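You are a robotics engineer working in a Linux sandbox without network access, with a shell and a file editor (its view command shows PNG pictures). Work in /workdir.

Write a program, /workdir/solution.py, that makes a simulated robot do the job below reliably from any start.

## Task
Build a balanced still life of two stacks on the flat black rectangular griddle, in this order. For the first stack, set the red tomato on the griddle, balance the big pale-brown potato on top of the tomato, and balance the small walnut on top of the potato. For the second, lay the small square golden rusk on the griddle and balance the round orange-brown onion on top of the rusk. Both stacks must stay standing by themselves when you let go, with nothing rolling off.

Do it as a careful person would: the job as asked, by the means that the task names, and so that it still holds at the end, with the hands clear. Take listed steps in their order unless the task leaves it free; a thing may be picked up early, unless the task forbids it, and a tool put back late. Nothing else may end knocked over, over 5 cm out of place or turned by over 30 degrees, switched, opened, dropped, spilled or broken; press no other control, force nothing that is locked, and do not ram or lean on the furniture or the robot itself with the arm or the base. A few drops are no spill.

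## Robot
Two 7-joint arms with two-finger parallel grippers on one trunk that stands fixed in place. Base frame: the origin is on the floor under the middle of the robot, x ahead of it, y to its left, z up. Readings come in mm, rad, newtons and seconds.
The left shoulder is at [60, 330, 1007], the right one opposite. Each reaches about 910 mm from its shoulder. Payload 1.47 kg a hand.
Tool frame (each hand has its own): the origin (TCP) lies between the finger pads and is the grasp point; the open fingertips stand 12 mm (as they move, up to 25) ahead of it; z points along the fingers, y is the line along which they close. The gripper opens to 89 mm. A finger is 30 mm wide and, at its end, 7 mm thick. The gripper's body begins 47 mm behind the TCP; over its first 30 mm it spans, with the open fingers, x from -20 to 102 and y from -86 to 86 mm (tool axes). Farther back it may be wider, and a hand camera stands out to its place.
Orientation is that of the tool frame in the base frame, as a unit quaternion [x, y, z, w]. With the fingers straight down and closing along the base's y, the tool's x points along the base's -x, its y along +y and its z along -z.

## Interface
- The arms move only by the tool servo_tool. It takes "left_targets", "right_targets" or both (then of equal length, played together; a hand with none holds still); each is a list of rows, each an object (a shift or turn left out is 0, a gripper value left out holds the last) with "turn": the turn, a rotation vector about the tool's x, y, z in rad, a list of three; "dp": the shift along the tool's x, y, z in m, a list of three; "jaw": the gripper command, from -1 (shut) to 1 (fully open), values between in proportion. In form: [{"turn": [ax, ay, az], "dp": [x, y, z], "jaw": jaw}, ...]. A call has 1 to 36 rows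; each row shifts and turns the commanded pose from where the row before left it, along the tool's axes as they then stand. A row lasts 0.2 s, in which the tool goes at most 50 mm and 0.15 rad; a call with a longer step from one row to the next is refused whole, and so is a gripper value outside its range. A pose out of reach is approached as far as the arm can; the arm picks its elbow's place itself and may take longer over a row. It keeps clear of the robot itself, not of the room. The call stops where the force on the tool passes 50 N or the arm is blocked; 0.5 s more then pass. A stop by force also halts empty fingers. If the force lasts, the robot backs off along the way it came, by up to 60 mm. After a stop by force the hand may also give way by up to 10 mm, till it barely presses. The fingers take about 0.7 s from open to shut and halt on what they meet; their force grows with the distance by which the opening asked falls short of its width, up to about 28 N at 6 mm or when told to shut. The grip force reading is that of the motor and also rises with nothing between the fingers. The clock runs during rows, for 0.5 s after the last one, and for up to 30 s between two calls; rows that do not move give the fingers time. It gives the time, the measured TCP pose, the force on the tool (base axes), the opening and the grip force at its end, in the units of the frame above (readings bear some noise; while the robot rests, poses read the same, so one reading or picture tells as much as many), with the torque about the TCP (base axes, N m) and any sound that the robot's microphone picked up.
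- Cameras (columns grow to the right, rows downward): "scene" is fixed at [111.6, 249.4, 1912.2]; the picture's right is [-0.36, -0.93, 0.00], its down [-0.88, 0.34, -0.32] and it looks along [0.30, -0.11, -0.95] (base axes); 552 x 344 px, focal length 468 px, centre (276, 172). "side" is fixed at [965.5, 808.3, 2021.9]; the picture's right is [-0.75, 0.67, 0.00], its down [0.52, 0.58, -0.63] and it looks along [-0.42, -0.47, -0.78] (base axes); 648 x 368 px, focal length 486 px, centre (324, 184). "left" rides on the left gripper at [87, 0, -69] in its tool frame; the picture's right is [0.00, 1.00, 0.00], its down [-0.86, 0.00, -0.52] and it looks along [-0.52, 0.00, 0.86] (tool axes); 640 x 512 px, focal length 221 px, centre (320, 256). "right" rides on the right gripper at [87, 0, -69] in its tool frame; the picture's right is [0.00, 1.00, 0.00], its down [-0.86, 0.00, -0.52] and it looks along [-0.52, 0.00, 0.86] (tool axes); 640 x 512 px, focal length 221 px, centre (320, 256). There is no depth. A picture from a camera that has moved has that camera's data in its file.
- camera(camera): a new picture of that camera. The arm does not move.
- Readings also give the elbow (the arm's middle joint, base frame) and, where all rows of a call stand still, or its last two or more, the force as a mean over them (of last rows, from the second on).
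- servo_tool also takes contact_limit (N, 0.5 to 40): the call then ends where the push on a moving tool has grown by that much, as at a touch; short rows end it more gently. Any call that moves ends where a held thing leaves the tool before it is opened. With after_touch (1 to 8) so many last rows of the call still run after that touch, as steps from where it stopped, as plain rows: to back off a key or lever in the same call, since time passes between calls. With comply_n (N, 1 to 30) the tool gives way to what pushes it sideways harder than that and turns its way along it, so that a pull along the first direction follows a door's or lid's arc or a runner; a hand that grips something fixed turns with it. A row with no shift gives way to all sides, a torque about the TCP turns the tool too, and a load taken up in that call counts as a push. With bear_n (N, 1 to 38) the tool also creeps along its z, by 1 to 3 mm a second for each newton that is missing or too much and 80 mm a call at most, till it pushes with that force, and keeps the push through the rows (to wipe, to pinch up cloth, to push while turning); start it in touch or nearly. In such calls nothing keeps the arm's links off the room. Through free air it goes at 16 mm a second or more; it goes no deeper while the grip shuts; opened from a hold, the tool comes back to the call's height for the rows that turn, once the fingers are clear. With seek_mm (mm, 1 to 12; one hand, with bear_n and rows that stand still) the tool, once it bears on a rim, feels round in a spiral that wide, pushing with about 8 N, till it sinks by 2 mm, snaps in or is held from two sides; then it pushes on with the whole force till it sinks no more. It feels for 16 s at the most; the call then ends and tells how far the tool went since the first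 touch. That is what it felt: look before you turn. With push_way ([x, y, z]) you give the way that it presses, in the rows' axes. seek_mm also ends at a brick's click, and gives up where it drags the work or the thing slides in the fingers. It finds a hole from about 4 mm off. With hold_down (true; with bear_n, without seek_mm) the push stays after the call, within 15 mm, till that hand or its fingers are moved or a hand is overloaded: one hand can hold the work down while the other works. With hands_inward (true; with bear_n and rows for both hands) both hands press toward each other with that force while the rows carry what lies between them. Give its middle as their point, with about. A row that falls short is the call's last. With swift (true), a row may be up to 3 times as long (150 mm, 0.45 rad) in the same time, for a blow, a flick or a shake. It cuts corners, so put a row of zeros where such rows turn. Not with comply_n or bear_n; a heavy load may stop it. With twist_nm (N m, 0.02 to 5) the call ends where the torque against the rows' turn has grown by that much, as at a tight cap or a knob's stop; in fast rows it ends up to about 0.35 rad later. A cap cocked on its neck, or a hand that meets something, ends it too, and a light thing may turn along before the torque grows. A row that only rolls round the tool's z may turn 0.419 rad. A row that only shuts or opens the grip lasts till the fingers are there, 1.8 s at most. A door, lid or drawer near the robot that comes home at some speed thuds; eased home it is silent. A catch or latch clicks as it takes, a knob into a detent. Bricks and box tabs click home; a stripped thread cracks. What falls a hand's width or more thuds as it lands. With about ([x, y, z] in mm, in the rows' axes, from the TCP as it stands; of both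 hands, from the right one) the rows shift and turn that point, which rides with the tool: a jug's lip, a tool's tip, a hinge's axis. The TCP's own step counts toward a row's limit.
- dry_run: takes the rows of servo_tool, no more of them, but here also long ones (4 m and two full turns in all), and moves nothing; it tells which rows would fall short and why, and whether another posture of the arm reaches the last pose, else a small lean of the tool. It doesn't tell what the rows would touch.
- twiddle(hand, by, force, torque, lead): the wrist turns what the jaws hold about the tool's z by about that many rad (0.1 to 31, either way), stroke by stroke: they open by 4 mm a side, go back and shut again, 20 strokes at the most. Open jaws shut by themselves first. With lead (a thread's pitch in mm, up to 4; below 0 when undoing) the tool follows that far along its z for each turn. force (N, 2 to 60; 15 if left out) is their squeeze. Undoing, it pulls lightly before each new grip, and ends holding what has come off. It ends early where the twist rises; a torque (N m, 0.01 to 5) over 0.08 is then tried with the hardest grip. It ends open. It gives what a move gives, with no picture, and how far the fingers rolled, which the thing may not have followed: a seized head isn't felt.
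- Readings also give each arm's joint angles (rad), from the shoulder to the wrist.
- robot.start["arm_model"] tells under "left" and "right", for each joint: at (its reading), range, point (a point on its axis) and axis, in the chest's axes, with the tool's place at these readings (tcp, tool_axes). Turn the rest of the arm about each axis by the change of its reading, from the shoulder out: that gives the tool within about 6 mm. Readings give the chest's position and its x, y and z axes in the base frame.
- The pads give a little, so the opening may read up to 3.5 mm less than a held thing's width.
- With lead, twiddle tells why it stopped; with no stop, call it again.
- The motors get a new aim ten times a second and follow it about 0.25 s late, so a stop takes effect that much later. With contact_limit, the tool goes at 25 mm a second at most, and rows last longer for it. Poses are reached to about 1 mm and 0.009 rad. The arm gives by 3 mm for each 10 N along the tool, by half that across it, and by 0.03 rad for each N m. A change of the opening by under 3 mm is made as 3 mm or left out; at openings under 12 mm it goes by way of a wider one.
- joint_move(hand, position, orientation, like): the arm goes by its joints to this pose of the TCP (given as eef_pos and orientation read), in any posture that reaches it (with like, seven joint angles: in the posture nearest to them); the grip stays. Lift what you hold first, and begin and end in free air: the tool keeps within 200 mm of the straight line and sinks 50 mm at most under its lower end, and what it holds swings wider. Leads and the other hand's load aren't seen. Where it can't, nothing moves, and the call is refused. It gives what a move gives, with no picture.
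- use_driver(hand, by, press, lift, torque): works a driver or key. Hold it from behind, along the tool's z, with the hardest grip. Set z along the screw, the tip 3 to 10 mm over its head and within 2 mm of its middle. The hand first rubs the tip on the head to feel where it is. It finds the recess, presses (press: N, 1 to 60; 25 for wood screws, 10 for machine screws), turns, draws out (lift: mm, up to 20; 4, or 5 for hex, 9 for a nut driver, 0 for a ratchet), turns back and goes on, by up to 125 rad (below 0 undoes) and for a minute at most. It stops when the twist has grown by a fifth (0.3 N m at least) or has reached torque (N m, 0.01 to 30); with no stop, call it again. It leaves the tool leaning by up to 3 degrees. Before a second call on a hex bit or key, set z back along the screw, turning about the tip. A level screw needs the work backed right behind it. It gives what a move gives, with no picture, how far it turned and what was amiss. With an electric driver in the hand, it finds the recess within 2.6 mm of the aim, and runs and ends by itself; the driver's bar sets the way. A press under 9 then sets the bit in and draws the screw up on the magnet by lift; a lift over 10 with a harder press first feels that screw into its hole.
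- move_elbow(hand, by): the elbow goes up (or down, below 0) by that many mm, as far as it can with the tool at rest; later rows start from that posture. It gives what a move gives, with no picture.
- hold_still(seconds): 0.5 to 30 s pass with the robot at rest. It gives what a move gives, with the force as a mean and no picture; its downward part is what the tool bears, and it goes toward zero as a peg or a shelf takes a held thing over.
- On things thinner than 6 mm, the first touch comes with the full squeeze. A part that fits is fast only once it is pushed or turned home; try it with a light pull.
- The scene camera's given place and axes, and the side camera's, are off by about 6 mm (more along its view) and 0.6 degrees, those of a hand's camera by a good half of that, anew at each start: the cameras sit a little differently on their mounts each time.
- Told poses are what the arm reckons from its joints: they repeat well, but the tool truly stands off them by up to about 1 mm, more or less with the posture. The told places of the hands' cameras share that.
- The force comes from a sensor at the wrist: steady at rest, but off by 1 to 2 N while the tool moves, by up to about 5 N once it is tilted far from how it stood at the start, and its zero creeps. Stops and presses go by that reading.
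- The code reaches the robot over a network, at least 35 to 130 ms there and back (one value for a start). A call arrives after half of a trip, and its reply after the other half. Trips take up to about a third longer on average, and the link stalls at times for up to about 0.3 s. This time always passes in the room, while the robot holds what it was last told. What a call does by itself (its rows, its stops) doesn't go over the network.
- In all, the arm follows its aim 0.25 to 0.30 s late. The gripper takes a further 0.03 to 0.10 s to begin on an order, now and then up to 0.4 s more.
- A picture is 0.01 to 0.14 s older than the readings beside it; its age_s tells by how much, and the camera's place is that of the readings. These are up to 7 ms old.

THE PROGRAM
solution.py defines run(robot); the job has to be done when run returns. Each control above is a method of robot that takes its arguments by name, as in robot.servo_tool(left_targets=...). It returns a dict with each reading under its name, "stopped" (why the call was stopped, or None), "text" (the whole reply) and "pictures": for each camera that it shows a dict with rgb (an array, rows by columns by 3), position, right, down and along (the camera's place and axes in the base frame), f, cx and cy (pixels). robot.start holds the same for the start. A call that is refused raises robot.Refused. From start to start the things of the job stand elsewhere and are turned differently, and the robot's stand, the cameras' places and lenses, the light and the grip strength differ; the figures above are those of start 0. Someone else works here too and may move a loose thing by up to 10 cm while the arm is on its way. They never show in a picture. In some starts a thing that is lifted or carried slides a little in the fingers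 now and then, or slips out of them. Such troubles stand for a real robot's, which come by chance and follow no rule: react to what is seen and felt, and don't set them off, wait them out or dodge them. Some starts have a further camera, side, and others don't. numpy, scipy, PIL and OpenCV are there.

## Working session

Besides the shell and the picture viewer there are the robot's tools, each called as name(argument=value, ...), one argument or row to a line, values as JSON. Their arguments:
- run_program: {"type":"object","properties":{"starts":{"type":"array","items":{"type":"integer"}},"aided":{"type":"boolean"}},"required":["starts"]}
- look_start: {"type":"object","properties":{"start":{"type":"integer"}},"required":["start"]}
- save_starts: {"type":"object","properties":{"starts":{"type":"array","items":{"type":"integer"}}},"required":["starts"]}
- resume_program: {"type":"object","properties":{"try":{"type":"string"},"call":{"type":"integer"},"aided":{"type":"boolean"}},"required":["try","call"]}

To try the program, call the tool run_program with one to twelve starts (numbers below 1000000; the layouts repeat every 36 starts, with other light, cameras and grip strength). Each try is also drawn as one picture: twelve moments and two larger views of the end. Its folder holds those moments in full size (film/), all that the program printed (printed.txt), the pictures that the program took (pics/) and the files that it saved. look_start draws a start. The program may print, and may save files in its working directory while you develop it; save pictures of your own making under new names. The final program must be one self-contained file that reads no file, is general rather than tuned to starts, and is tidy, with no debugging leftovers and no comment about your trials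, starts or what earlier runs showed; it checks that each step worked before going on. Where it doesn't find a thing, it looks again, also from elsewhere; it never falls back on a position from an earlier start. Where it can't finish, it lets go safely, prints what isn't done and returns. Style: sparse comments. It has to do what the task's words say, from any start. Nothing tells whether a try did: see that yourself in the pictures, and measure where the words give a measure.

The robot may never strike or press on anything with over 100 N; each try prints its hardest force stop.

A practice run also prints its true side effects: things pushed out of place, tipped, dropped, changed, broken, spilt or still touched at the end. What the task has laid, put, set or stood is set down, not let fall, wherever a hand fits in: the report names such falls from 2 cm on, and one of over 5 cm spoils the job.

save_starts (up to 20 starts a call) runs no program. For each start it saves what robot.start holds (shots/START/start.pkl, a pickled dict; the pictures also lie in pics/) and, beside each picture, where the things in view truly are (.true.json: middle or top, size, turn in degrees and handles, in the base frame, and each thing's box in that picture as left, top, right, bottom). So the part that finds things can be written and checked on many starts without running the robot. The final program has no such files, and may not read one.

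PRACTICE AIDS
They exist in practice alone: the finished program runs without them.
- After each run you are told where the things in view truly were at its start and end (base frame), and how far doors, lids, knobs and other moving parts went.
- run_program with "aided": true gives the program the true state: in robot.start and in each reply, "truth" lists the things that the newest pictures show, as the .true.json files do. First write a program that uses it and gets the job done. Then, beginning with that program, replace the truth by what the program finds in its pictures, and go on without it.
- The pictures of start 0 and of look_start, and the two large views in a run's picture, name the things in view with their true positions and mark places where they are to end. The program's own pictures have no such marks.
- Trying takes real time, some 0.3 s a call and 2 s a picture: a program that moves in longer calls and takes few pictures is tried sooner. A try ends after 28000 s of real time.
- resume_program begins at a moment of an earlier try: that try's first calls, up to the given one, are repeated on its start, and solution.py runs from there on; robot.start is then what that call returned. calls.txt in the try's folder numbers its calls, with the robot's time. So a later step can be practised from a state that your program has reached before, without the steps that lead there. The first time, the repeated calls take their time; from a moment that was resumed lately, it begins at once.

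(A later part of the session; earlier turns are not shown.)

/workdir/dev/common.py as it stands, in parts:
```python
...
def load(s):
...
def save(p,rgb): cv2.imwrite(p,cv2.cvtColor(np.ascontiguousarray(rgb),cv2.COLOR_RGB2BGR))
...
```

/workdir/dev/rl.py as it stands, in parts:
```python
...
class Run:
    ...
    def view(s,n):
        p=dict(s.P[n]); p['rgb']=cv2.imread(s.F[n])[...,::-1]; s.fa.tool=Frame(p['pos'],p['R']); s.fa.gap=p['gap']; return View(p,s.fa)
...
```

```bash
cd /workdir/runs; for s in 19 20 30; do echo "=== $s"; grep 'potato\|BUG\|FLIP' 018_start$s/log.txt | grep 'study\|grasp\|INJECT\|SETBACK\|FLIP' | cut -c6-135 | head -26; done; grep -h elbow 018_start20/log.txt | head -8; grep -c elbow 018_start*/log.txt;  grep -l BUG 018_start*/log.txt
```

```text
=== 19
 190 study #36 True potato at [268. 172. 915.] err [-1.1  0.5  1.3] dyaw 0 tilt 1/0 n3 e0.97 lean 1 
 190 grasp potato spin 51 tilt 0 roll 0 spare 16 hold (0, 0) turn 0 of 1 flat [439.2 230.  938. ]
 206 INJECT drop potato [406.4 180.3 999.9]
 206 travel SETBACK the potato slipped out of the fingers
 245 study #45 True potato at [467. 174. 917.] err [-1.2 -0.7  0.7] dyaw -124 tilt 167/167 n4 e1.22 lean 14 
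 290 study #52 True potato at [467. 174. 917.] err [-1.1 -0.9  0.7] dyaw -129 tilt 167/167 n4 e1.11 lean 13 
 290 grasp potato ROUGH spin -27 tilt 0 roll 22 spare 11 hold (0.0, 0.0) turn 13 of 13 flat [608.  231.4 894.2]
 351 study #62 True potato at [612. 233. 916.] err [-0.7 -0.7  0.4] dyaw -113 tilt 167/167 n4 e1.29 lean 15 
 351 grasp potato ROUGH spin -52 tilt 0 roll 0 spare 11 hold (0.0, 0.0) turn 15 of 15 flat [608.  231.4 894.2]
 408 study #72 True potato at [612. 233. 916.] err [-0.5 -0.7  0.4] dyaw -112 tilt 167/167 n4 e1.38 lean 15 
 408 grasp potato ROUGH spin -46 tilt 0 roll 0 spare 11 hold (0.0, 0.0) turn 15 of 15 flat [608.  231.4 894.2]
 465 study #82 True potato at [608. 230. 917.] err [-0.9  0.2  0.6] dyaw -121 tilt 167/167 n4 e1.29 lean 14 
 465 grasp potato ROUGH spin -48 tilt 0 roll 0 spare 11 hold (0.0, 0.0) turn 14 of 14 flat [608.  231.4 894.2]
 525 study #92 True potato at [612. 233. 917.] err [-0.7 -0.2  0.6] dyaw -111 tilt 167/167 n4 e1.22 lean 15 
 525 grasp potato ROUGH spin -53 tilt 0 roll 0 spare 11 hold (0.0, 0.0) turn 15 of 15 flat [608.  231.4 894.2]
 586 study #102 True potato at [613. 233. 917.] err [-0.4  0.   0.7] dyaw -112 tilt 167/167 n4 e1.32 lean 15 
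 586 grasp potato ROUGH spin -47 tilt 0 roll 0 spare 11 hold (0.0, 0.0) turn 15 of 15 flat [608.  231.4 894.2]
 646 study #112 True potato at [612. 232. 917.] err [-1.  -0.7  0.6] dyaw -114 tilt 167/167 n4 e1.24 lean 14 
 646 grasp potato ROUGH spin -44 tilt 0 roll 0 spare 11 hold (0.0, 0.0) turn 14 of 14 flat [608.  231.4 894.2]
 708 study #122 True potato at [612. 231. 917.] err [-0.3 -0.6  0.5] dyaw -115 tilt 167/167 n4 e1.22 lean 14 
 708 grasp potato ROUGH spin -52 tilt 0 roll 0 spare 11 hold (0.0, 0.0) turn 14 of 14 flat [608.  231.4 894.2]
 765 study #132 True potato at [612. 232. 917.] err [-0.8 -0.1  0.5] dyaw -112 tilt 167/167 n4 e1.21 lean 15 
 765 grasp potato ROUGH spin -53 tilt 0 roll 0 spare 11 hold (0.0, 0.0) turn 15 of 15 flat [608.  231.4 894.2]
 823 study #142 True potato at [613. 231. 917.] err [-0.5 -0.5  0.8] dyaw -113 tilt 167/167 n4 e1.31 lean 15 
 823 grasp potato ROUGH spin -53 tilt 0 roll 0 spare 11 hold (0.0, 0.0) turn 15 of 15 flat [608.  231.4 894.2]
 882 study #152 True potato at [612. 231. 916.] err [-0.5 -0.   0.4] dyaw -113 tilt 167/167 n4 e1.32 lean 15 
=== 20
   0 FLIP mode
 161 study #36 True potato at [300. -96. 914.] err [ 0.6 -0.2  0.4] dyaw 0 tilt 0/0 n3 e0.93 lean 168 
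 161 grasp potato ROUGH spin -82 tilt 51 roll 0 spare 11 hold (0.0, 6.0) turn 78 of 168 flat [ 594.3 -265.5  893.7]
 237 study #46 False potato at [ 595. -265.  931.] err [45.5 32.4 12.8] dyaw 9 tilt 79/0 n0 einf 
 270 study #51 True potato at [ 549. -298.  919.] err [-0.2 -0.8  0.8] dyaw 0 tilt 0/0 n4 e1.67 lean 169 
 270 grasp potato ROUGH spin 41 tilt 51 roll 0 spare 11 hold (0.0, 0.0) turn 90 of 169 flat [ 594.3 -265.5  893.7]
 501 study #117 True potato at [ 588. -266.  919.] err [ 0.4 -0.9  0.7] dyaw 0 tilt 0/0 n4 e1.59 lean 168 
 501 grasp potato ROUGH spin -58 tilt 51 roll 0 spare 11 hold (-8.0, 3.0) turn 89 of 168 flat [ 594.7 -267.2  893.7]
 642 study #151 True potato at [ 580. -227.  916.] err [ 0.5 -0.3  0.1] dyaw -126 tilt 167/167 n4 e1.56 lean 13 
 642 grasp potato ROUGH spin -21 tilt 0 roll 0 spare 11 hold (0.0, 0.0) turn 13 of 13 flat [ 594.7 -267.2  893.7]
 701 study #161 True potato at [ 595. -268.  916.] err [0.3 0.1 0. ] dyaw -122 tilt 167/167 n4 e1.68 lean 14 
 701 grasp potato ROUGH spin -28 tilt 0 roll 0 spare 11 hold (0.0, 0.0) turn 14 of 14 flat [ 594.7 -267.2  893.7]
 761 study #171 True potato at [ 596. -264.  916.] err [ 0.5 -0.3  0.1] dyaw -119 tilt 166/167 n4 e1.59 lean 15 
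 761 grasp potato ROUGH spin -33 tilt 0 roll 0 spare 11 hold (0.0, 0.0) turn 15 of 15 flat [ 594.7 -267.2  893.7]
 821 study #181 True potato at [ 596. -265.  916.] err [-0.1 -0.7  0. ] dyaw -119 tilt 167/167 n4 e1.54 lean 14 
 821 grasp potato ROUGH spin -32 tilt 0 roll 0 spare 11 hold (0.0, 0.0) turn 14 of 14 flat [ 594.7 -267.2  893.7]
 890 study #191 True potato at [ 595. -269.  916.] err [-0.  -0.2 -0.2] dyaw -136 tilt 169/167 n4 e1.47 lean 12 
 890 grasp potato ROUGH spin 50 tilt 0 roll 0 spare 11 hold (0.0, 0.0) turn 12 of 12 flat [ 594.7 -267.2  893.7]
 952 study #201 True potato at [ 595. -264.  916.] err [-0.5 -0.2  0.1] dyaw -115 tilt 166/167 n4 e1.56 lean 15 
 952 grasp potato ROUGH spin -41 tilt 0 roll 0 spare 11 hold (0.0, 0.0) turn 15 of 15 flat [ 594.7 -267.2  893.7]
1022 study #211 True potato at [ 597. -269.  916.] err [-0.4 -0.6 -0.1] dyaw -128 tilt 168/167 n4 e1.63 lean 12 
1022 grasp potato ROUGH spin 51 tilt 0 roll 0 spare 11 hold (0.0, 0.0) turn 12 of 12 flat [ 594.7 -267.2  893.7]
1085 study #221 True potato at [ 598. -264.  916.] err [-0.4 -0.7  0.1] dyaw -122 tilt 167/167 n4 e1.59 lean 14 
1085 grasp potato ROUGH spin -41 tilt 0 roll 0 spare 11 hold (0.0, 0.0) turn 14 of 14 flat [ 594.7 -267.2  893.7]
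1146 study #231 True potato at [ 598. -264.  916.] err [-0.1 -0.1  0.1] dyaw -117 tilt 167/167 n4 e1.31 lean 15 
1146 grasp potato ROUGH spin -40 tilt 0 roll 0 spare 11 hold (0.0, 0.0) turn 15 of 15 flat [ 594.7 -267.2  893.7]
=== 30
   0 FLIP mode
 167 study #36 True potato at [279.  91. 916.] err [ 0.3 -0.5  1.6] dyaw 0 tilt 0/0 n3 e1.00 lean 168 
 167 grasp potato ROUGH spin -125 tilt 0 roll 22 spare 11 hold (0.0, 0.0) turn 67 of 168 flat [609.1 178.6 895. ]
 173 pick SETBACK the potato is no longer where it was
 194 study #41 True potato at [288. 119. 916.] err [0.1 0.4 1.6] dyaw 0 tilt 0/0 n3 e0.81 lean 168 
 219 study #47 True potato at [288. 120. 915.] err [0.2 0.7 1.5] dyaw 0 tilt 0/0 n3 e0.77 lean 169 
 219 grasp potato ROUGH spin 49 tilt 42 roll -16 spare 11 hold (8.0, 3.0) turn 90 of 169 flat [609.1 178.6 895. ]
 303 study #57 True potato at [600. 189. 922.] err [-0.6  0.5  1.9] dyaw 32 tilt 112/114 n4 e1.84 lean 57 
 303 grasp potato ROUGH spin 23 tilt 0 roll -22 spare 11 hold (-8.0, 3.0) turn 48 of 57 flat [609.1 178.6 895. ]
 370 study #67 True potato at [606. 180. 917.] err [-0.3 -0.5  1.4] dyaw 14 tilt 166/166 n4 e1.40 lean 7 
 370 grasp potato spin -35 tilt 0 roll 0 spare 16 hold (0, 0) turn 7 of 7 flat [440.2 178.5 938.1]
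 430 study #78 False potato at [442. 179. 960.] err [-20.4 -36.   43.5] dyaw -78 tilt 178/167 n0 einf REL [57.1 11.  -1. ] yaw 157
 459 study #83 True potato at [462. 215. 917.] err [ 0.5 -0.2  1. ] dyaw -120 tilt 167/167 n4 e0.93 lean 14 
 494 study #90 True potato at [463. 215. 917.] err [ 0.8 -0.1  1. ] dyaw -115 tilt 167/167 n4 e1.21 lean 14 
 494 grasp potato ROUGH spin 50 tilt 0 roll 0 spare 11 hold (0.0, 0.0) turn 14 of 14 flat [609.1 178.6 895. ]
 567 study #100 True potato at [609. 179. 917.] err [-0.1 -0.5  0.9] dyaw -122 tilt 168/167 n4 e1.30 lean 13 
 567 grasp potato ROUGH spin 57 tilt 0 roll 0 spare 11 hold (0.0, 0.0) turn 13 of 13 flat [609.1 178.6 895. ]
 645 study #110 True potato at [606. 177. 917.] err [-0.4 -0.7  1.1] dyaw -122 tilt 167/167 n4 e1.67 lean 14 
 645 grasp potato ROUGH spin -48 tilt 0 roll 0 spare 11 hold (0.0, 0.0) turn 14 of 14 flat [609.1 178.6 895. ]
 717 study #120 True potato at [608. 179. 917.] err [ 0.2 -0.2  1.2] dyaw -124 tilt 168/167 n4 e1.45 lean 13 
 717 grasp potato ROUGH spin -39 tilt 0 roll 0 spare 11 hold (0.0, 0.0) turn 13 of 13 flat [609.1 178.6 895. ]
 788 study #130 True potato at [605. 177. 917.] err [ 0.  -0.6  1.2] dyaw -131 tilt 168/167 n4 e1.64 lean 12 
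 788 grasp potato ROUGH spin -43 tilt 0 roll 0 spare 11 hold (0.0, 0.0) turn 12 of 12 flat [609.1 178.6 895. ]
 861 study #140 True potato at [605. 178. 917.] err [0.1 0.1 1.2] dyaw -129 tilt 168/167 n4 e1.49 lean 13 
 861 grasp potato ROUGH spin -42 tilt 0 roll 0 spare 11 hold (0.0, 0.0) turn 13 of 13 flat [609.1 178.6 895. ]
 934 study #150 True potato at [605. 178. 917.] err [ 0.  -0.7  0.9] dyaw -119 tilt 167/167 n4 e1.54 lean 14 
 321  170 elbow [ -92. -293. 1260.] [113.9 -21.   42.1] tool [-0.3  0.2  0.2] 0.003 1.5s None
2717 1387 elbow [  10. -234. 1284.] [ 17.1 -48.2  15.2] tool [ 0.2 -0.5  0.1] 0.003 1.3s None
018_start17/log.txt:8
018_start18/log.txt:10
018_start19/log.txt:13
018_start20/log.txt:2
018_start22/log.txt:9
018_start23/log.txt:9
018_start26/log.txt:4
018_start30/log.txt:6
```

```bash
cd /workdir/runs; grep -v 'set_gap\|moved #[0-9]* False\|elbow' 018_start17/log.txt | cut -c6-165 | sed -n '/grasp walnut/,/grasp rusk/p' | head -50; grep -v 'set_gap\|moved #[0-9]* False\|elbow' 018_start20/log.txt | cut -c6-165 | awk '$1>=270 && $1<=505'
```

```text
 510 grasp walnut spin 116 tilt 42 roll 0 spare 16 hold (0, 0) turn 0 of 1 flat [439.1 227.9 982.9]
 535 weigh_up #90 at [268. 331. 935.] err [ 0.3  0.6 -0. ] dyaw -3 tilt 3/0 e0.73 sh 0.56 grip [ 0.4  0.5 25.2] F18.2 gap 34.5
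 539 INJECT drop walnut [ 360.5  211.  1036.7]
 539 move FAIL [ 376.  193. 1051.] lean [ 0.4 -0.6  0. ] spin 0.9 off [-15.1  18.  -14.4] J [ 0.2 -0.8  0.5  2.6 -0.4  1.1  1.5] | injected
 539 travel SETBACK the walnut slipped out of the fingers
 577 study #100 True walnut at [434. 277. 910.] err [0.3 0.5 1. ] dyaw 8 tilt 64/63 n4 e1.30 lean 61 
 593 study #103 True potato at [440. 229. 961.] err [ 0.5 -0.3  0.4] dyaw 0 tilt 9/9 n3 e0.92 lean 9 REL [-3.   0.1 46. ] yaw -17 tilt 9/7
 611 study #107 True walnut at [434. 276. 910.] err [0.4 0.4 0.7] dyaw 8 tilt 63/63 n4 e1.33 lean 62 
 611 grasp walnut ROUGH spin -89 tilt 25 roll 0 spare 11 hold (-8.0, 3.0) turn 41 of 62 flat [608.4 229.3 894.2]
 636 weigh_up #111 at [433. 276. 941.] err [1.  0.5 0.7] dyaw 11 tilt 63/71 einf sh  grip [ 8.9  0.9 23.8] F27.0 gap 32.8
 636 route SETBACK there is no clear way
 637 weigh_up #112 at [433. 277. 955.] err [1.1 1.  1.3] dyaw 11 tilt 63/71 einf sh  grip [ 8.9  0.9 23.8] F27.0 gap 32.8
 637 route via z 1001 -> [548. 241. 967.]
 646 weigh_up #113 at [557. 247. 945.] err [ 0.9 -0.5  2.7] dyaw 8 tilt 102/110 e1.07 sh 0.60 grip [10.2  0.8 22.6] F26.6 gap 32.8
 648 weigh_up #114 at [609. 228. 918.] err [ 1.2 -0.7  2.9] dyaw 11 tilt 102/110 e1.04 sh 0.60 0.60 grip [10.7  0.7 22.2] F26.8 gap 32.8
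 660 touch_down True off [-0.5  0.9 -0.4] F [0.2 0.2 0.1 0.1 0.1 0.4 0.6 2.7]
 660 release walnut ASIDE
 692 presence #115 -1 potato at [440. 229. 961.] err [-32.5  26.7  43.4] dyaw 23 tilt 9/0 n3 e0.92
 692 presence #118 -1 potato at [440. 229. 961.] err [-32.5  26.7  43.4] dyaw 23 tilt 9/0 n3 e0.92
 692 study #118 True walnut at [609. 226. 907.] err [0.2 0.3 1.4] dyaw -7 tilt 118/123 n4 e1.30 lean 4 LOST potato 
 715 study #122 True potato at [473. 202. 919.] err [-0.4  0.3  1. ] dyaw 0 tilt 0/0 n4 e0.81 lean 0 
 734 study #126 True tomato at [428. 223. 914.] err [-0.3  0.2  0.8] dyaw 19 tilt 76/65 n4 e0.88 lean 76 
 734 grasp tomato ROUGH spin -2 tilt 0 roll -22 spare 11 hold (0.0, 0.0) turn 54 of 76 flat [408.4 269.3 894.2]
 763 weigh_up #130 at [428. 224. 943.] err [-0.1  0.9 -0.4] dyaw 7 tilt 73/65 e1.03 sh 0.55 grip [ 2.1 -1.2 22.8] F5.9 gap 48.0
 768 weigh_up #131 at [410. 323. 952.] err [-0.4  0.2 -0.2] dyaw -5 tilt 20/13 e1.05 sh 0.55 0.64 grip [ 2.1 -1.  23.1] F5.9 gap 48.0
 770 weigh_up #132 at [407. 268. 925.] err [-0.2  0.1 -0.4] dyaw -5 tilt 18/13 e0.89 sh 0.64 0.64 grip [ 2.2 -0.8 23.1] F5.9 gap 48.0
 782 touch_down True off [ 0.6 -0.1 -0.6] F [ 0.1  0.   0.1 -0.3 -0.2 -0.2 -0.2  0.9]
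 782 release tomato ASIDE
 824 study #136 True tomato at [414. 270. 915.] err [-0.4  0.1  0.2] dyaw -1 tilt 0/7 n4 e1.13 lean 0 
 847 study #139 True potato at [473. 202. 919.] err [-0.   0.   0.9] dyaw 0 tilt 0/0 n3 e0.99 lean 0 
 847 grasp potato spin 75 tilt 0 roll 0 spare 16 hold (0, 0) turn 0 of 0 flat [413.9 271.7 937.3]
 868 weigh_up #143 at [472. 202. 949.] err [ 0.1 -0.1  0.6] dyaw 0 tilt 2/0 e0.97 sh 0.58 grip [ 0.  -0.8  5.6] F16.7 gap 56.4
 874 weigh_up #144 at [365. 293. 997.] err [-0.2  0.1 -0.3] dyaw 0 tilt 9/8 e0.91 sh 0.58 0.58 grip [-0.3 -1.   5.7] F17.2 gap 56.4
 876 weigh_up #145 at [416. 270. 968.] err [-0.5  0.2  0.2] dyaw 0 tilt 9/8 e0.97 sh 0.58 0.37 grip [-0.5 -1.   5.9] F16.9 gap 56.4
 887 touch_down True off [ 1.5  0.2 -1.2] F [-0.9 -0.8 -0.8 -0.8 -0.7 -0.5  0.2]
 887 weigh_up #146 at [416. 270. 961.] err [-0.4  0.4  0. ] dyaw 0 tilt 9/8 e0.86 sh 0.58 0.37 grip [-0.7 -1.   5.7] F17.0 gap 56.4
 887 release potato REL [-3.   0.3 46. ] yaw -36 tilt 8/7
 915 study #149 True potato at [417. 271. 961.] err [0.7 0.6 0. ] dyaw 0 tilt 9/9 n3 e0.88 lean 9 REL [-2.   0.2 46. ] yaw -35 tilt 9/7
 944 study #153 True walnut at [609. 227. 907.] err [0.1 0.5 1.4] dyaw -8 tilt 117/123 n4 e1.28 lean 5 
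 944 grasp walnut spin 27 tilt 0 roll 0 spare 16 hold (0, 0) turn 0 of 5 flat [416.  272.8 982.5]
 959 weigh_up #157 at [610. 226. 938.] err [0.5 1.  1.8] dyaw -6 tilt 120/123 e0.86 sh 0.53 grip [-0.   1.1 15.3] F17.8 gap 30.8
 964 weigh_up #158 at [ 364.  256. 1032.] err [0.9 0.9 2.3] dyaw -9 tilt 117/121 e0.70 sh 0.53 0.51 grip [ 0.   1.1 15.1] F18.3 gap 30.8
 966 weigh_up #159 at [ 417.  272. 1003.] err [1.  0.8 1.9] dyaw -10 tilt 117/121 e0.79 sh 0.53 0.27 grip [-0.   1.1 15.2] F17.9 gap 30.8
 975 touch_down True off [ 0.9 -0.4 -0.2] F [0.4 0.6 0.4 0.5 0.5 1.4]
 975 weigh_up #160 at [417. 271. 997.] err [0.6 0.5 1.9] dyaw -10 tilt 117/121 e0.79 sh 0.53 0.27 grip [-0.   1.1 15.2] F18.0 gap 30.8
 975 release walnut REL [ 0.5 -0.9 35. ] yaw -141 tilt 121/9
1001 study #163 True walnut at [417. 274. 996.] err [-0.4  0.5  0.6] dyaw -12 tilt 112/115 n3 e1.02 lean 10 REL [ 1.5 -2.6 34. ] yaw -143 tilt 115/9
1016 study #166 True rusk at [675. 387. 903.] err [0.1 0.2 0.5] dyaw 179 tilt 0/0 n3 e0.68 lean 0 
1016 grasp rusk spin -99 tilt 0 roll 0 spare 16 hold (0, 0) turn 0 of 0 flat [588.4 229.3 894.2]
 270 study #51 True potato at [ 549. -298.  919.] err [-0.2 -0.8  0.8] dyaw 0 tilt 0/0 n4 e1.67 lean 169 
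 270 grasp potato ROUGH spin 41 tilt 51 roll 0 spare 11 hold (0.0, 0.0) turn 90 of 169 flat [ 594.3 -265.5  893.7]
 292 weigh_up #55 at [ 549. -296.  949.] err [-0.2  0.5  0.7] dyaw 0 tilt 0/0 e1.02 sh 0.43 grip [ 2.1 -2.   6.4] F26.6 gap 75.5
 298 weigh_up #56 at [ 553. -231.  966.] err [-0.3  0.1 -0.3] dyaw 46 tilt 89/90 e0.82 sh 0.43 0.29 grip [ 1.3 -2.3  6.8] F27.2 gap 75.5
 314 refind_griddle [ 552.7 -224.4  889.7]
 314 weigh_up #63 at [ 597. -326. 1173.] err [ 0.  -0.4 -0.7] dyaw 2 tilt 23/25 e0.82 sh 0.43 0.49 grip [ 1.7 -2.3  6.4] F27.5 gap 75.5
 319 weigh_up #64 at [ 553. -233.  966.] err [ 0.7  0.  -0. ] dyaw 45 tilt 90/91 e0.53 sh 0.49 0.29 grip [ 1.1 -2.5  6.6] F27.2 gap 75.5
 335 refind_griddle [ 552.7 -224.4  889.7]
 335 weigh_up #71 at [ 597. -326. 1174.] err [ 0.7 -0.7 -0.4] dyaw 2 tilt 23/25 e0.65 sh 0.49 0.51 grip [ 1.3 -2.3  6.7] F27.3 gap 75.5
 340 weigh_up #72 at [ 553. -233.  965.] err [-0.  -0.4 -0.5] dyaw 46 tilt 90/91 e0.59 sh 0.51 0.29 grip [ 1.1 -2.5  7. ] F26.9 gap 75.5
 356 refind_griddle [ 552.7 -224.4  889.7]
 356 weigh_up #79 at [ 597. -327. 1172.] err [ 0.8 -0.6 -0.5] dyaw 2 tilt 23/24 e0.63 sh 0.51 0.50 grip [ 1.4 -2.5  6.8] F27.7 gap 75.5
 361 weigh_up #80 at [ 552. -233.  965.] err [-1.  -0.3 -1.1] dyaw 46 tilt 90/91 e0.72 sh 0.51 0.30 grip [ 0.9 -2.6  6.8] F27.4 gap 75.5
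 376 refind_griddle [ 552.7 -224.4  889.7]
 376 weigh_up #87 at [ 597. -326. 1172.] err [ 0.  -1.1 -0.8] dyaw 2 tilt 23/24 e0.61 sh 0.51 0.49 grip [ 1.3 -2.4  6.8] F26.8 gap 75.5
 381 weigh_up #88 at [ 552. -233.  965.] err [ 0.4 -0.4 -0.7] dyaw 47 tilt 90/92 e0.57 sh 0.51 0.30 grip [ 0.9 -2.4  6.9] F27.0 gap 75.5
 397 refind_griddle [ 552.7 -224.4  889.7]
 397 weigh_up #95 at [ 596. -326. 1172.] err [ 0.3 -1.1 -0.3] dyaw 2 tilt 23/24 e0.66 sh 0.51 0.49 grip [ 1.6 -2.5  6.8] F27.1 gap 75.5
 402 weigh_up #96 at [ 552. -233.  965.] err [ 0.1  0.1 -0.6] dyaw 46 tilt 90/91 e0.58 sh 0.51 0.30 grip [ 1.1 -2.4  7. ] F27.8 gap 75.5
 418 refind_griddle [ 552.7 -224.4  889.7]
 418 weigh_up #103 at [ 597. -328. 1174.] err [ 0.9 -1.1 -0.4] dyaw 1 tilt 23/24 e0.56 sh 0.51 0.50 grip [ 1.3 -2.4  6.9] F27.1 gap 75.5
 423 weigh_up #104 at [ 553. -235.  966.] err [-0.2 -0.2 -0.8] dyaw 46 tilt 90/91 e0.54 sh 0.51 0.29 grip [ 1.  -2.3  7. ] F27.1 gap 75.5
 438 refind_griddle [ 552.7 -224.4  889.7]
 438 weigh_up #111 UNSURE at [ 596. -328. 1173.] err [-0.1 -1.  -0.7] dyaw 1 tilt 23/24 e0.54 sh 0.51 0.29 grip [ 1.  -2.3  7. ] F27.2 gap 75.5
 443 weigh_up #112 UNSURE at [ 541. -262.  959.] err [ 0.5 -0.  -0.8] dyaw 2 tilt 23/24 e0.54 sh 0.51 0.29 grip [ 1.  -2.3  7. ] F27.2 gap 75.5
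 444 weigh_up #113 UNSURE at [ 596. -266.  948.] err [ 0.   0.3 -0.3] dyaw 2 tilt 23/24 e0.54 sh 0.51 0.29 grip [ 1.  -2.3  7. ] F28.0 gap 75.5
 469 touch_down True off [-0.4  0.5 -1.3] F [-1.5 -1.5 -1.5 -1.5 -1.5 -1.6 -1.4 -1.4 -1.4 -1.4 -1.4 -1.5 -1.5 -1.4 -1.3 -1.4  0.5]
 469 release potato ASIDE
 501 study #117 True potato at [ 588. -266.  919.] err [ 0.4 -0.9  0.7] dyaw 0 tilt 0/0 n4 e1.59 lean 168 
 501 grasp potato ROUGH spin -58 tilt 51 roll 0 spare 11 hold (-8.0, 3.0) turn 89 of 168 flat [ 594.7 -267.2  893.7]
```

```bash
cd /workdir/dev; cat m3.py m4.py m5.py
```

```text
"collect outlines of resting things from logged runs"
from rl import *
import sys
def collect(d):
    R=Run(d); R.fa.lens_error=R.P[-1]['lens'].copy(); stays={}
    for n,p in enumerate(R.P):
        T={t['name']:t for t in p['truth'] or []}
        v=None
        for name,th in TH.items():
            t=T.get(NAMES[name])
            if not t or p['held']==name: continue
            c=np.array(t['centre'])
            if np.linalg.norm(c-p['pos'])>420: continue
            if t['tilt']>25: continue
            v=v or R.view(n)
            F=Frame(c,yawed(np.radians(t['yaw'])))
            oth=[]
            for o,oh in TH.items():
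                Fo=R.truth(n,o)
                if o!=name and Fo is not None: oth.append(Fo.to_outer(oh.shape*1.08))
            o=trace(th,v,F,oth,8)
            if o and o.share>.3:
                o.n=n; stays.setdefault((name,tuple(c),round(t['yaw']),t['tilt']),[]).append(o)
    out=[]
    for (name,c,yaw,tilt),O in stays.items():
        if len(O)>=3: out.append((d,name,c,yaw,tilt,O))
    return R.fa,out
if __name__=='__main__':
    D={}
    for d in sys.argv[2:]:
        D[d]=collect(d); print(d,[(s[1],s[2][2],len(s[5])) for s in D[d][1]],flush=True)
    pickle.dump(D,open(sys.argv[1],'wb'))
"joint refinement of lenses, poses and shapes"
from rl import *
from m3 import collect
import sys
def jac(track,o):
    e,J=track.misfit(o); cam=o.camera.frame; local=cam.to_inner(track.body)
    idx=cv2.convexHull((local[:,:2]/local[:,2:]).astype(np.float32),returnPoints=False)[:,0]; rim=local[idx]; along=np.roll(rim,-1,0)-rim
    N=unit(np.cross(along,rim)+1e-12); k=(o.rays@N.T).argmax(1); ac=np.cross(o.rays,N[k]); t=np.clip(-(rim[k]*ac).sum(1)/((along[k]*ac).sum(1)+1e-9),0,1)
    n=J[:,:3]@track.frame.rot; Jv=np.zeros((len(e),len(local),3)); r=np.arange(len(e))
    Jv[r,idx[k]]+=n*(1-t)[:,None]; Jv[r,np.roll(idx,-1)[k]]+=n*t[:,None]
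    return e,J,Jv.reshape(len(e),-1)
def refine(th,Ts,its,soft=0,damp=10.,bottom=None):
    for it in range(its):
        V=th.shape; nv=V.size; H=np.eye(nv)*damp; g=np.zeros(nv); E=[]; parts=[]
        for t in Ts:
            off=np.r_[t.frame.pos-t.expected.pos,turn_of(t.frame.rot@t.expected.rot.T)]
            h=np.zeros((6+nv,6+nv)); q=np.zeros(6+nv); h[:6,:6]=np.diag(t.spread**-2.); q[:6]=off/t.spread**2
            for o in t.outlines:
                e,J,Jv=jac(t,o); F=np.c_[J[:,:6],Jv]; pixel=-J[:,12].mean(); noise=np.hypot(.17,.15*pixel)
                own=J[:,[6,7,12]]*[.3+.1*pixel,.3+.1*pixel,.2]; worth=20*o.share/len(e)/noise**2; rest=e
                for sc in (soft+.6+noise,soft+1.6*noise):
                    w=worth/(1+(rest/sc)**2); S=np.linalg.solve(own.T*w@own+np.eye(3),own.T*w); rest=e-own@(S@e)
                h+=F.T*w@(F-own@(S@F)); q+=F.T*w@rest; E.append(rest/noise)
            p=np.linalg.solve(h[:6,:6],np.c_[h[:6,6:],q[:6]]); parts.append(p)
            H+=h[6:,6:]-h[6:,:6]@p[:,:-1]; g+=q[6:]-h[6:,:6]@p[:,-1]
        if bottom:
            for j in np.flatnonzero(V[:,2]<-bottom+.02).tolist()+[V[:,2].argmin()]:
                H[3*j+2,3*j+2]+=400; g[3*j+2]+=400*(V[j,2]+bottom)
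        d=-np.linalg.solve(H,g); th.shape=V+d.reshape(-1,3)
        for t,p in zip(Ts,parts): t.frame=t.frame.nudged(-p@np.r_[d,1])
    E=abs(np.concatenate(E)); print(th.name,len(th.shape),'err',np.percentile(E,[50,70,90]),th.shape.min(0),th.shape.max(0),flush=True)
def tracks(D):
    out={}
    for d,(fa,stays) in D.items():
        for _,name,c,yaw,tilt,O in stays:
            th=TH[name]; level_=c[2]<930 and not (name=='potato' and tilt>1) and not (name=='tomato' and tilt!=7)
            w=dict(tomato=.004,potato=.004,rusk=.004,walnut=.05,onion=.07)[name] if level_ else .3
            t=Track(th,Frame(np.array(c),yawed(np.radians(yaw))),[.4,.4,.4,w,w,.012 if level_ else .05],O[::len(O)//24+1]); t.run=d; t.tilt=tilt; t.level=level_
            out.setdefault(d,[]).append(t.fit())
    return out
if __name__=='__main__':
    D=pickle.load(open('stays16.pkl','rb')); T=tracks(D)
    def cal(show=False):
        for d in D:
            calibrate(D[d][0],[t for t in T[d] if t.thing.name!='tomato' or show])
            if show: print(d,D[d][0].lens_error*[1,1,1,1e3,1e3,1e3,10])
    cal()
    for d in D:
        print(d,D[d][0].lens_error*[1,1,1,1e3,1e3,1e3,10])
        for t in T[d]: t.fit((0,)); print('   ',t.thing.name,t.expected.pos[2],t.frame.pos-t.expected.pos,'tilt %.1f/%d e%.2f'%(np.degrees(t.frame.tilt),t.tilt,t.error))
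    pickle.dump((D,T),open('joint0.pkl','wb'))
from m4 import *
from fit2 import facets
D,T=pickle.load(open('joint0.pkl','rb'))
ALL=[t for d in T for t in T[d]]; th={t.thing.name:t.thing for t in ALL}
TRUEZ=dict(potato=.5,rusk=0,walnut=0,tomato=0,onion=0)
for t in ALL:
    if t.level: t.expected=t.expected.shifted(UP*TRUEZ[t.thing.name])
    t.truth=t.expected
def offsets():
    for d in T:
        m=np.mean([t.frame.pos-t.truth.pos for t in T[d] if t.thing.name in('potato','rusk','walnut')],axis=0)
        for t in T[d]: t.expected=t.truth.shifted(m); t.spread[:3]=.5
for rnd in range(3):
    offsets()
    for n in ('tomato','potato','walnut','onion'):
        refine(th[n],[t for t in ALL if t.thing.name==n],5,.3 if rnd==0 else 0,damp=40,bottom=dict(tomato=21,potato=24.5,walnut=15,onion=30)[n])
    for d in D: calibrate(D[d][0],T[d])
for d in D:
    print(d,D[d][0].lens_error*[1,1,1,1e3,1e3,1e3,10],' '.join('%s%.1f'%(t.thing.name[0],t.fit((0,)).error) for t in T[d]))
for n in th: print(n,np.mean([t.frame.pos-t.expected.pos for t in ALL if t.thing.name==n],axis=0))
pickle.dump((D,T),open('joint1.pkl','wb'))
```

```bash
cd /workdir/dev; cat > x3.py <<'E'
from rl import *
r=Run('018_start17')
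for n in range(107,116):
    p=r.P[n]; print(n,p['tag'],p['pos'],[(t['name'],t['centre'],t['tilt']) for t in p['truth'] if t['name'] in('potato','tomato','walnut')])
a=[cv2.resize(r.view(n).raw,(400,320)) for n in (110,111,112)]
r=Run('018_start20'); a.append(cv2.resize(r.view(56).raw,(400,320)))
save('v.png',np.hstack(a))
for d in sorted(glob.glob('/workdir/runs/018_start*')):
    P=pickle.load(open(d+'/pics.pkl','rb')); out=[]
    for n,p in enumerate(P):
        if p.get('study') and p['study'][0]=='potato' and p['study'][2][2,2]<-.8:
            tr=[q for q in p['truth'] if q['name']=='potato']; out.append('%s%s'%(-p['study'][2][2,:2],tr and tr[0]['tilt']))
    if out: print(d[-2:],' '.join(out))
E
python x3.py
```

```text
107 views_of [ 531.8  196.4 1026.2] [('tomato', [440.0, 226.0, 915.0], 7), ('potato', [440.0, 229.0, 961.0], 9), ('walnut', [434.0, 276.0, 909.0], 63)]
108 pick [441.8 326.6 995.8] [('tomato', [440.0, 226.0, 915.0], 7), ('potato', [440.0, 229.0, 961.0], 9), ('walnut', [434.0, 276.0, 909.0], 63)]
109 pick [439.4 311.6 963.9] [('tomato', [440.0, 226.0, 915.0], 7), ('potato', [440.0, 229.0, 961.0], 9), ('walnut', [434.0, 276.0, 909.0], 63)]
110 pick [436.8 294.4 927.3] [('tomato', [440.0, 226.0, 915.0], 7), ('potato', [440.0, 229.0, 961.0], 9), ('walnut', [434.0, 276.0, 909.0], 63)]
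111 deliver [436.5 294.6 958.2] [('tomato', [440.0, 225.0, 915.0], 5), ('potato', [439.0, 226.0, 961.0], 6), ('walnut', [432.0, 276.0, 940.0], 71)]
112 deliver [436.6 295.1 972.8] [('tomato', [445.0, 209.0, 913.0], 65), ('potato', [499.0, 190.0, 926.0], 56), ('walnut', [432.0, 276.0, 954.0], 71)]
113 lay [546.6 241.5 966.4] [('tomato', [428.0, 223.0, 913.0], 65), ('potato', [473.0, 202.0, 918.0], 0), ('walnut', [556.0, 248.0, 942.0], 110)]
114 lay [598.3 222.6 939.3] [('tomato', [428.0, 223.0, 913.0], 65), ('potato', [473.0, 202.0, 918.0], 0), ('walnut', [608.0, 229.0, 915.0], 110)]
115 views_of [616.4 212.  986.6] [('tomato', [428.0, 223.0, 913.0], 65), ('potato', [473.0, 202.0, 918.0], 0), ('walnut', [609.0, 226.0, 906.0], 123)]
19 [ 0.19 -0.1 ]167 [ 0.2  -0.09]167 [ 0.18 -0.12]167 [ 0.18 -0.12]167 [ 0.19 -0.11]167 [ 0.18 -0.12]167 [ 0.18 -0.12]167 [ 0.18 -0.12]167 [ 0.18 -0.12]167 [ 0.18 -0.12]167 [ 0.18 -0.12]167 [ 0.18 -0.12]167 [ 0.18 -0.12]167
20 [ 0.19 -0.1 ]167 [ 0.2  -0.11]167 [ 0.2  -0.11]167 [ 0.19 -0.11]167 [ 0.17 -0.07]167 [ 0.19 -0.12]167 [ 0.17 -0.08]167 [ 0.19 -0.11]167 [ 0.19 -0.12]167 [ 0.18 -0.08]167
22 [0.03 0.26]166
26 [ 0.19 -0.11]167 [ 0.17 -0.12]167 [ 0.18 -0.11]167 [ 0.18 -0.12]167 [ 0.18 -0.12]167 [ 0.17 -0.13]167 [ 0.18 -0.13]167 [ 0.17 -0.14]167 [ 0.18 -0.11]167 [ 0.17 -0.14]167 [ 0.18 -0.11]167
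30 [0.03 0.23]166 [ 0.18 -0.11]167 [ 0.18 -0.11]167 [ 0.17 -0.09]167 [ 0.19 -0.1 ]167 [ 0.18 -0.09]167 [ 0.18 -0.08]167 [ 0.18 -0.09]167 [ 0.18 -0.11]167 [ 0.18 -0.11]167 [ 0.18 -0.09]167
```

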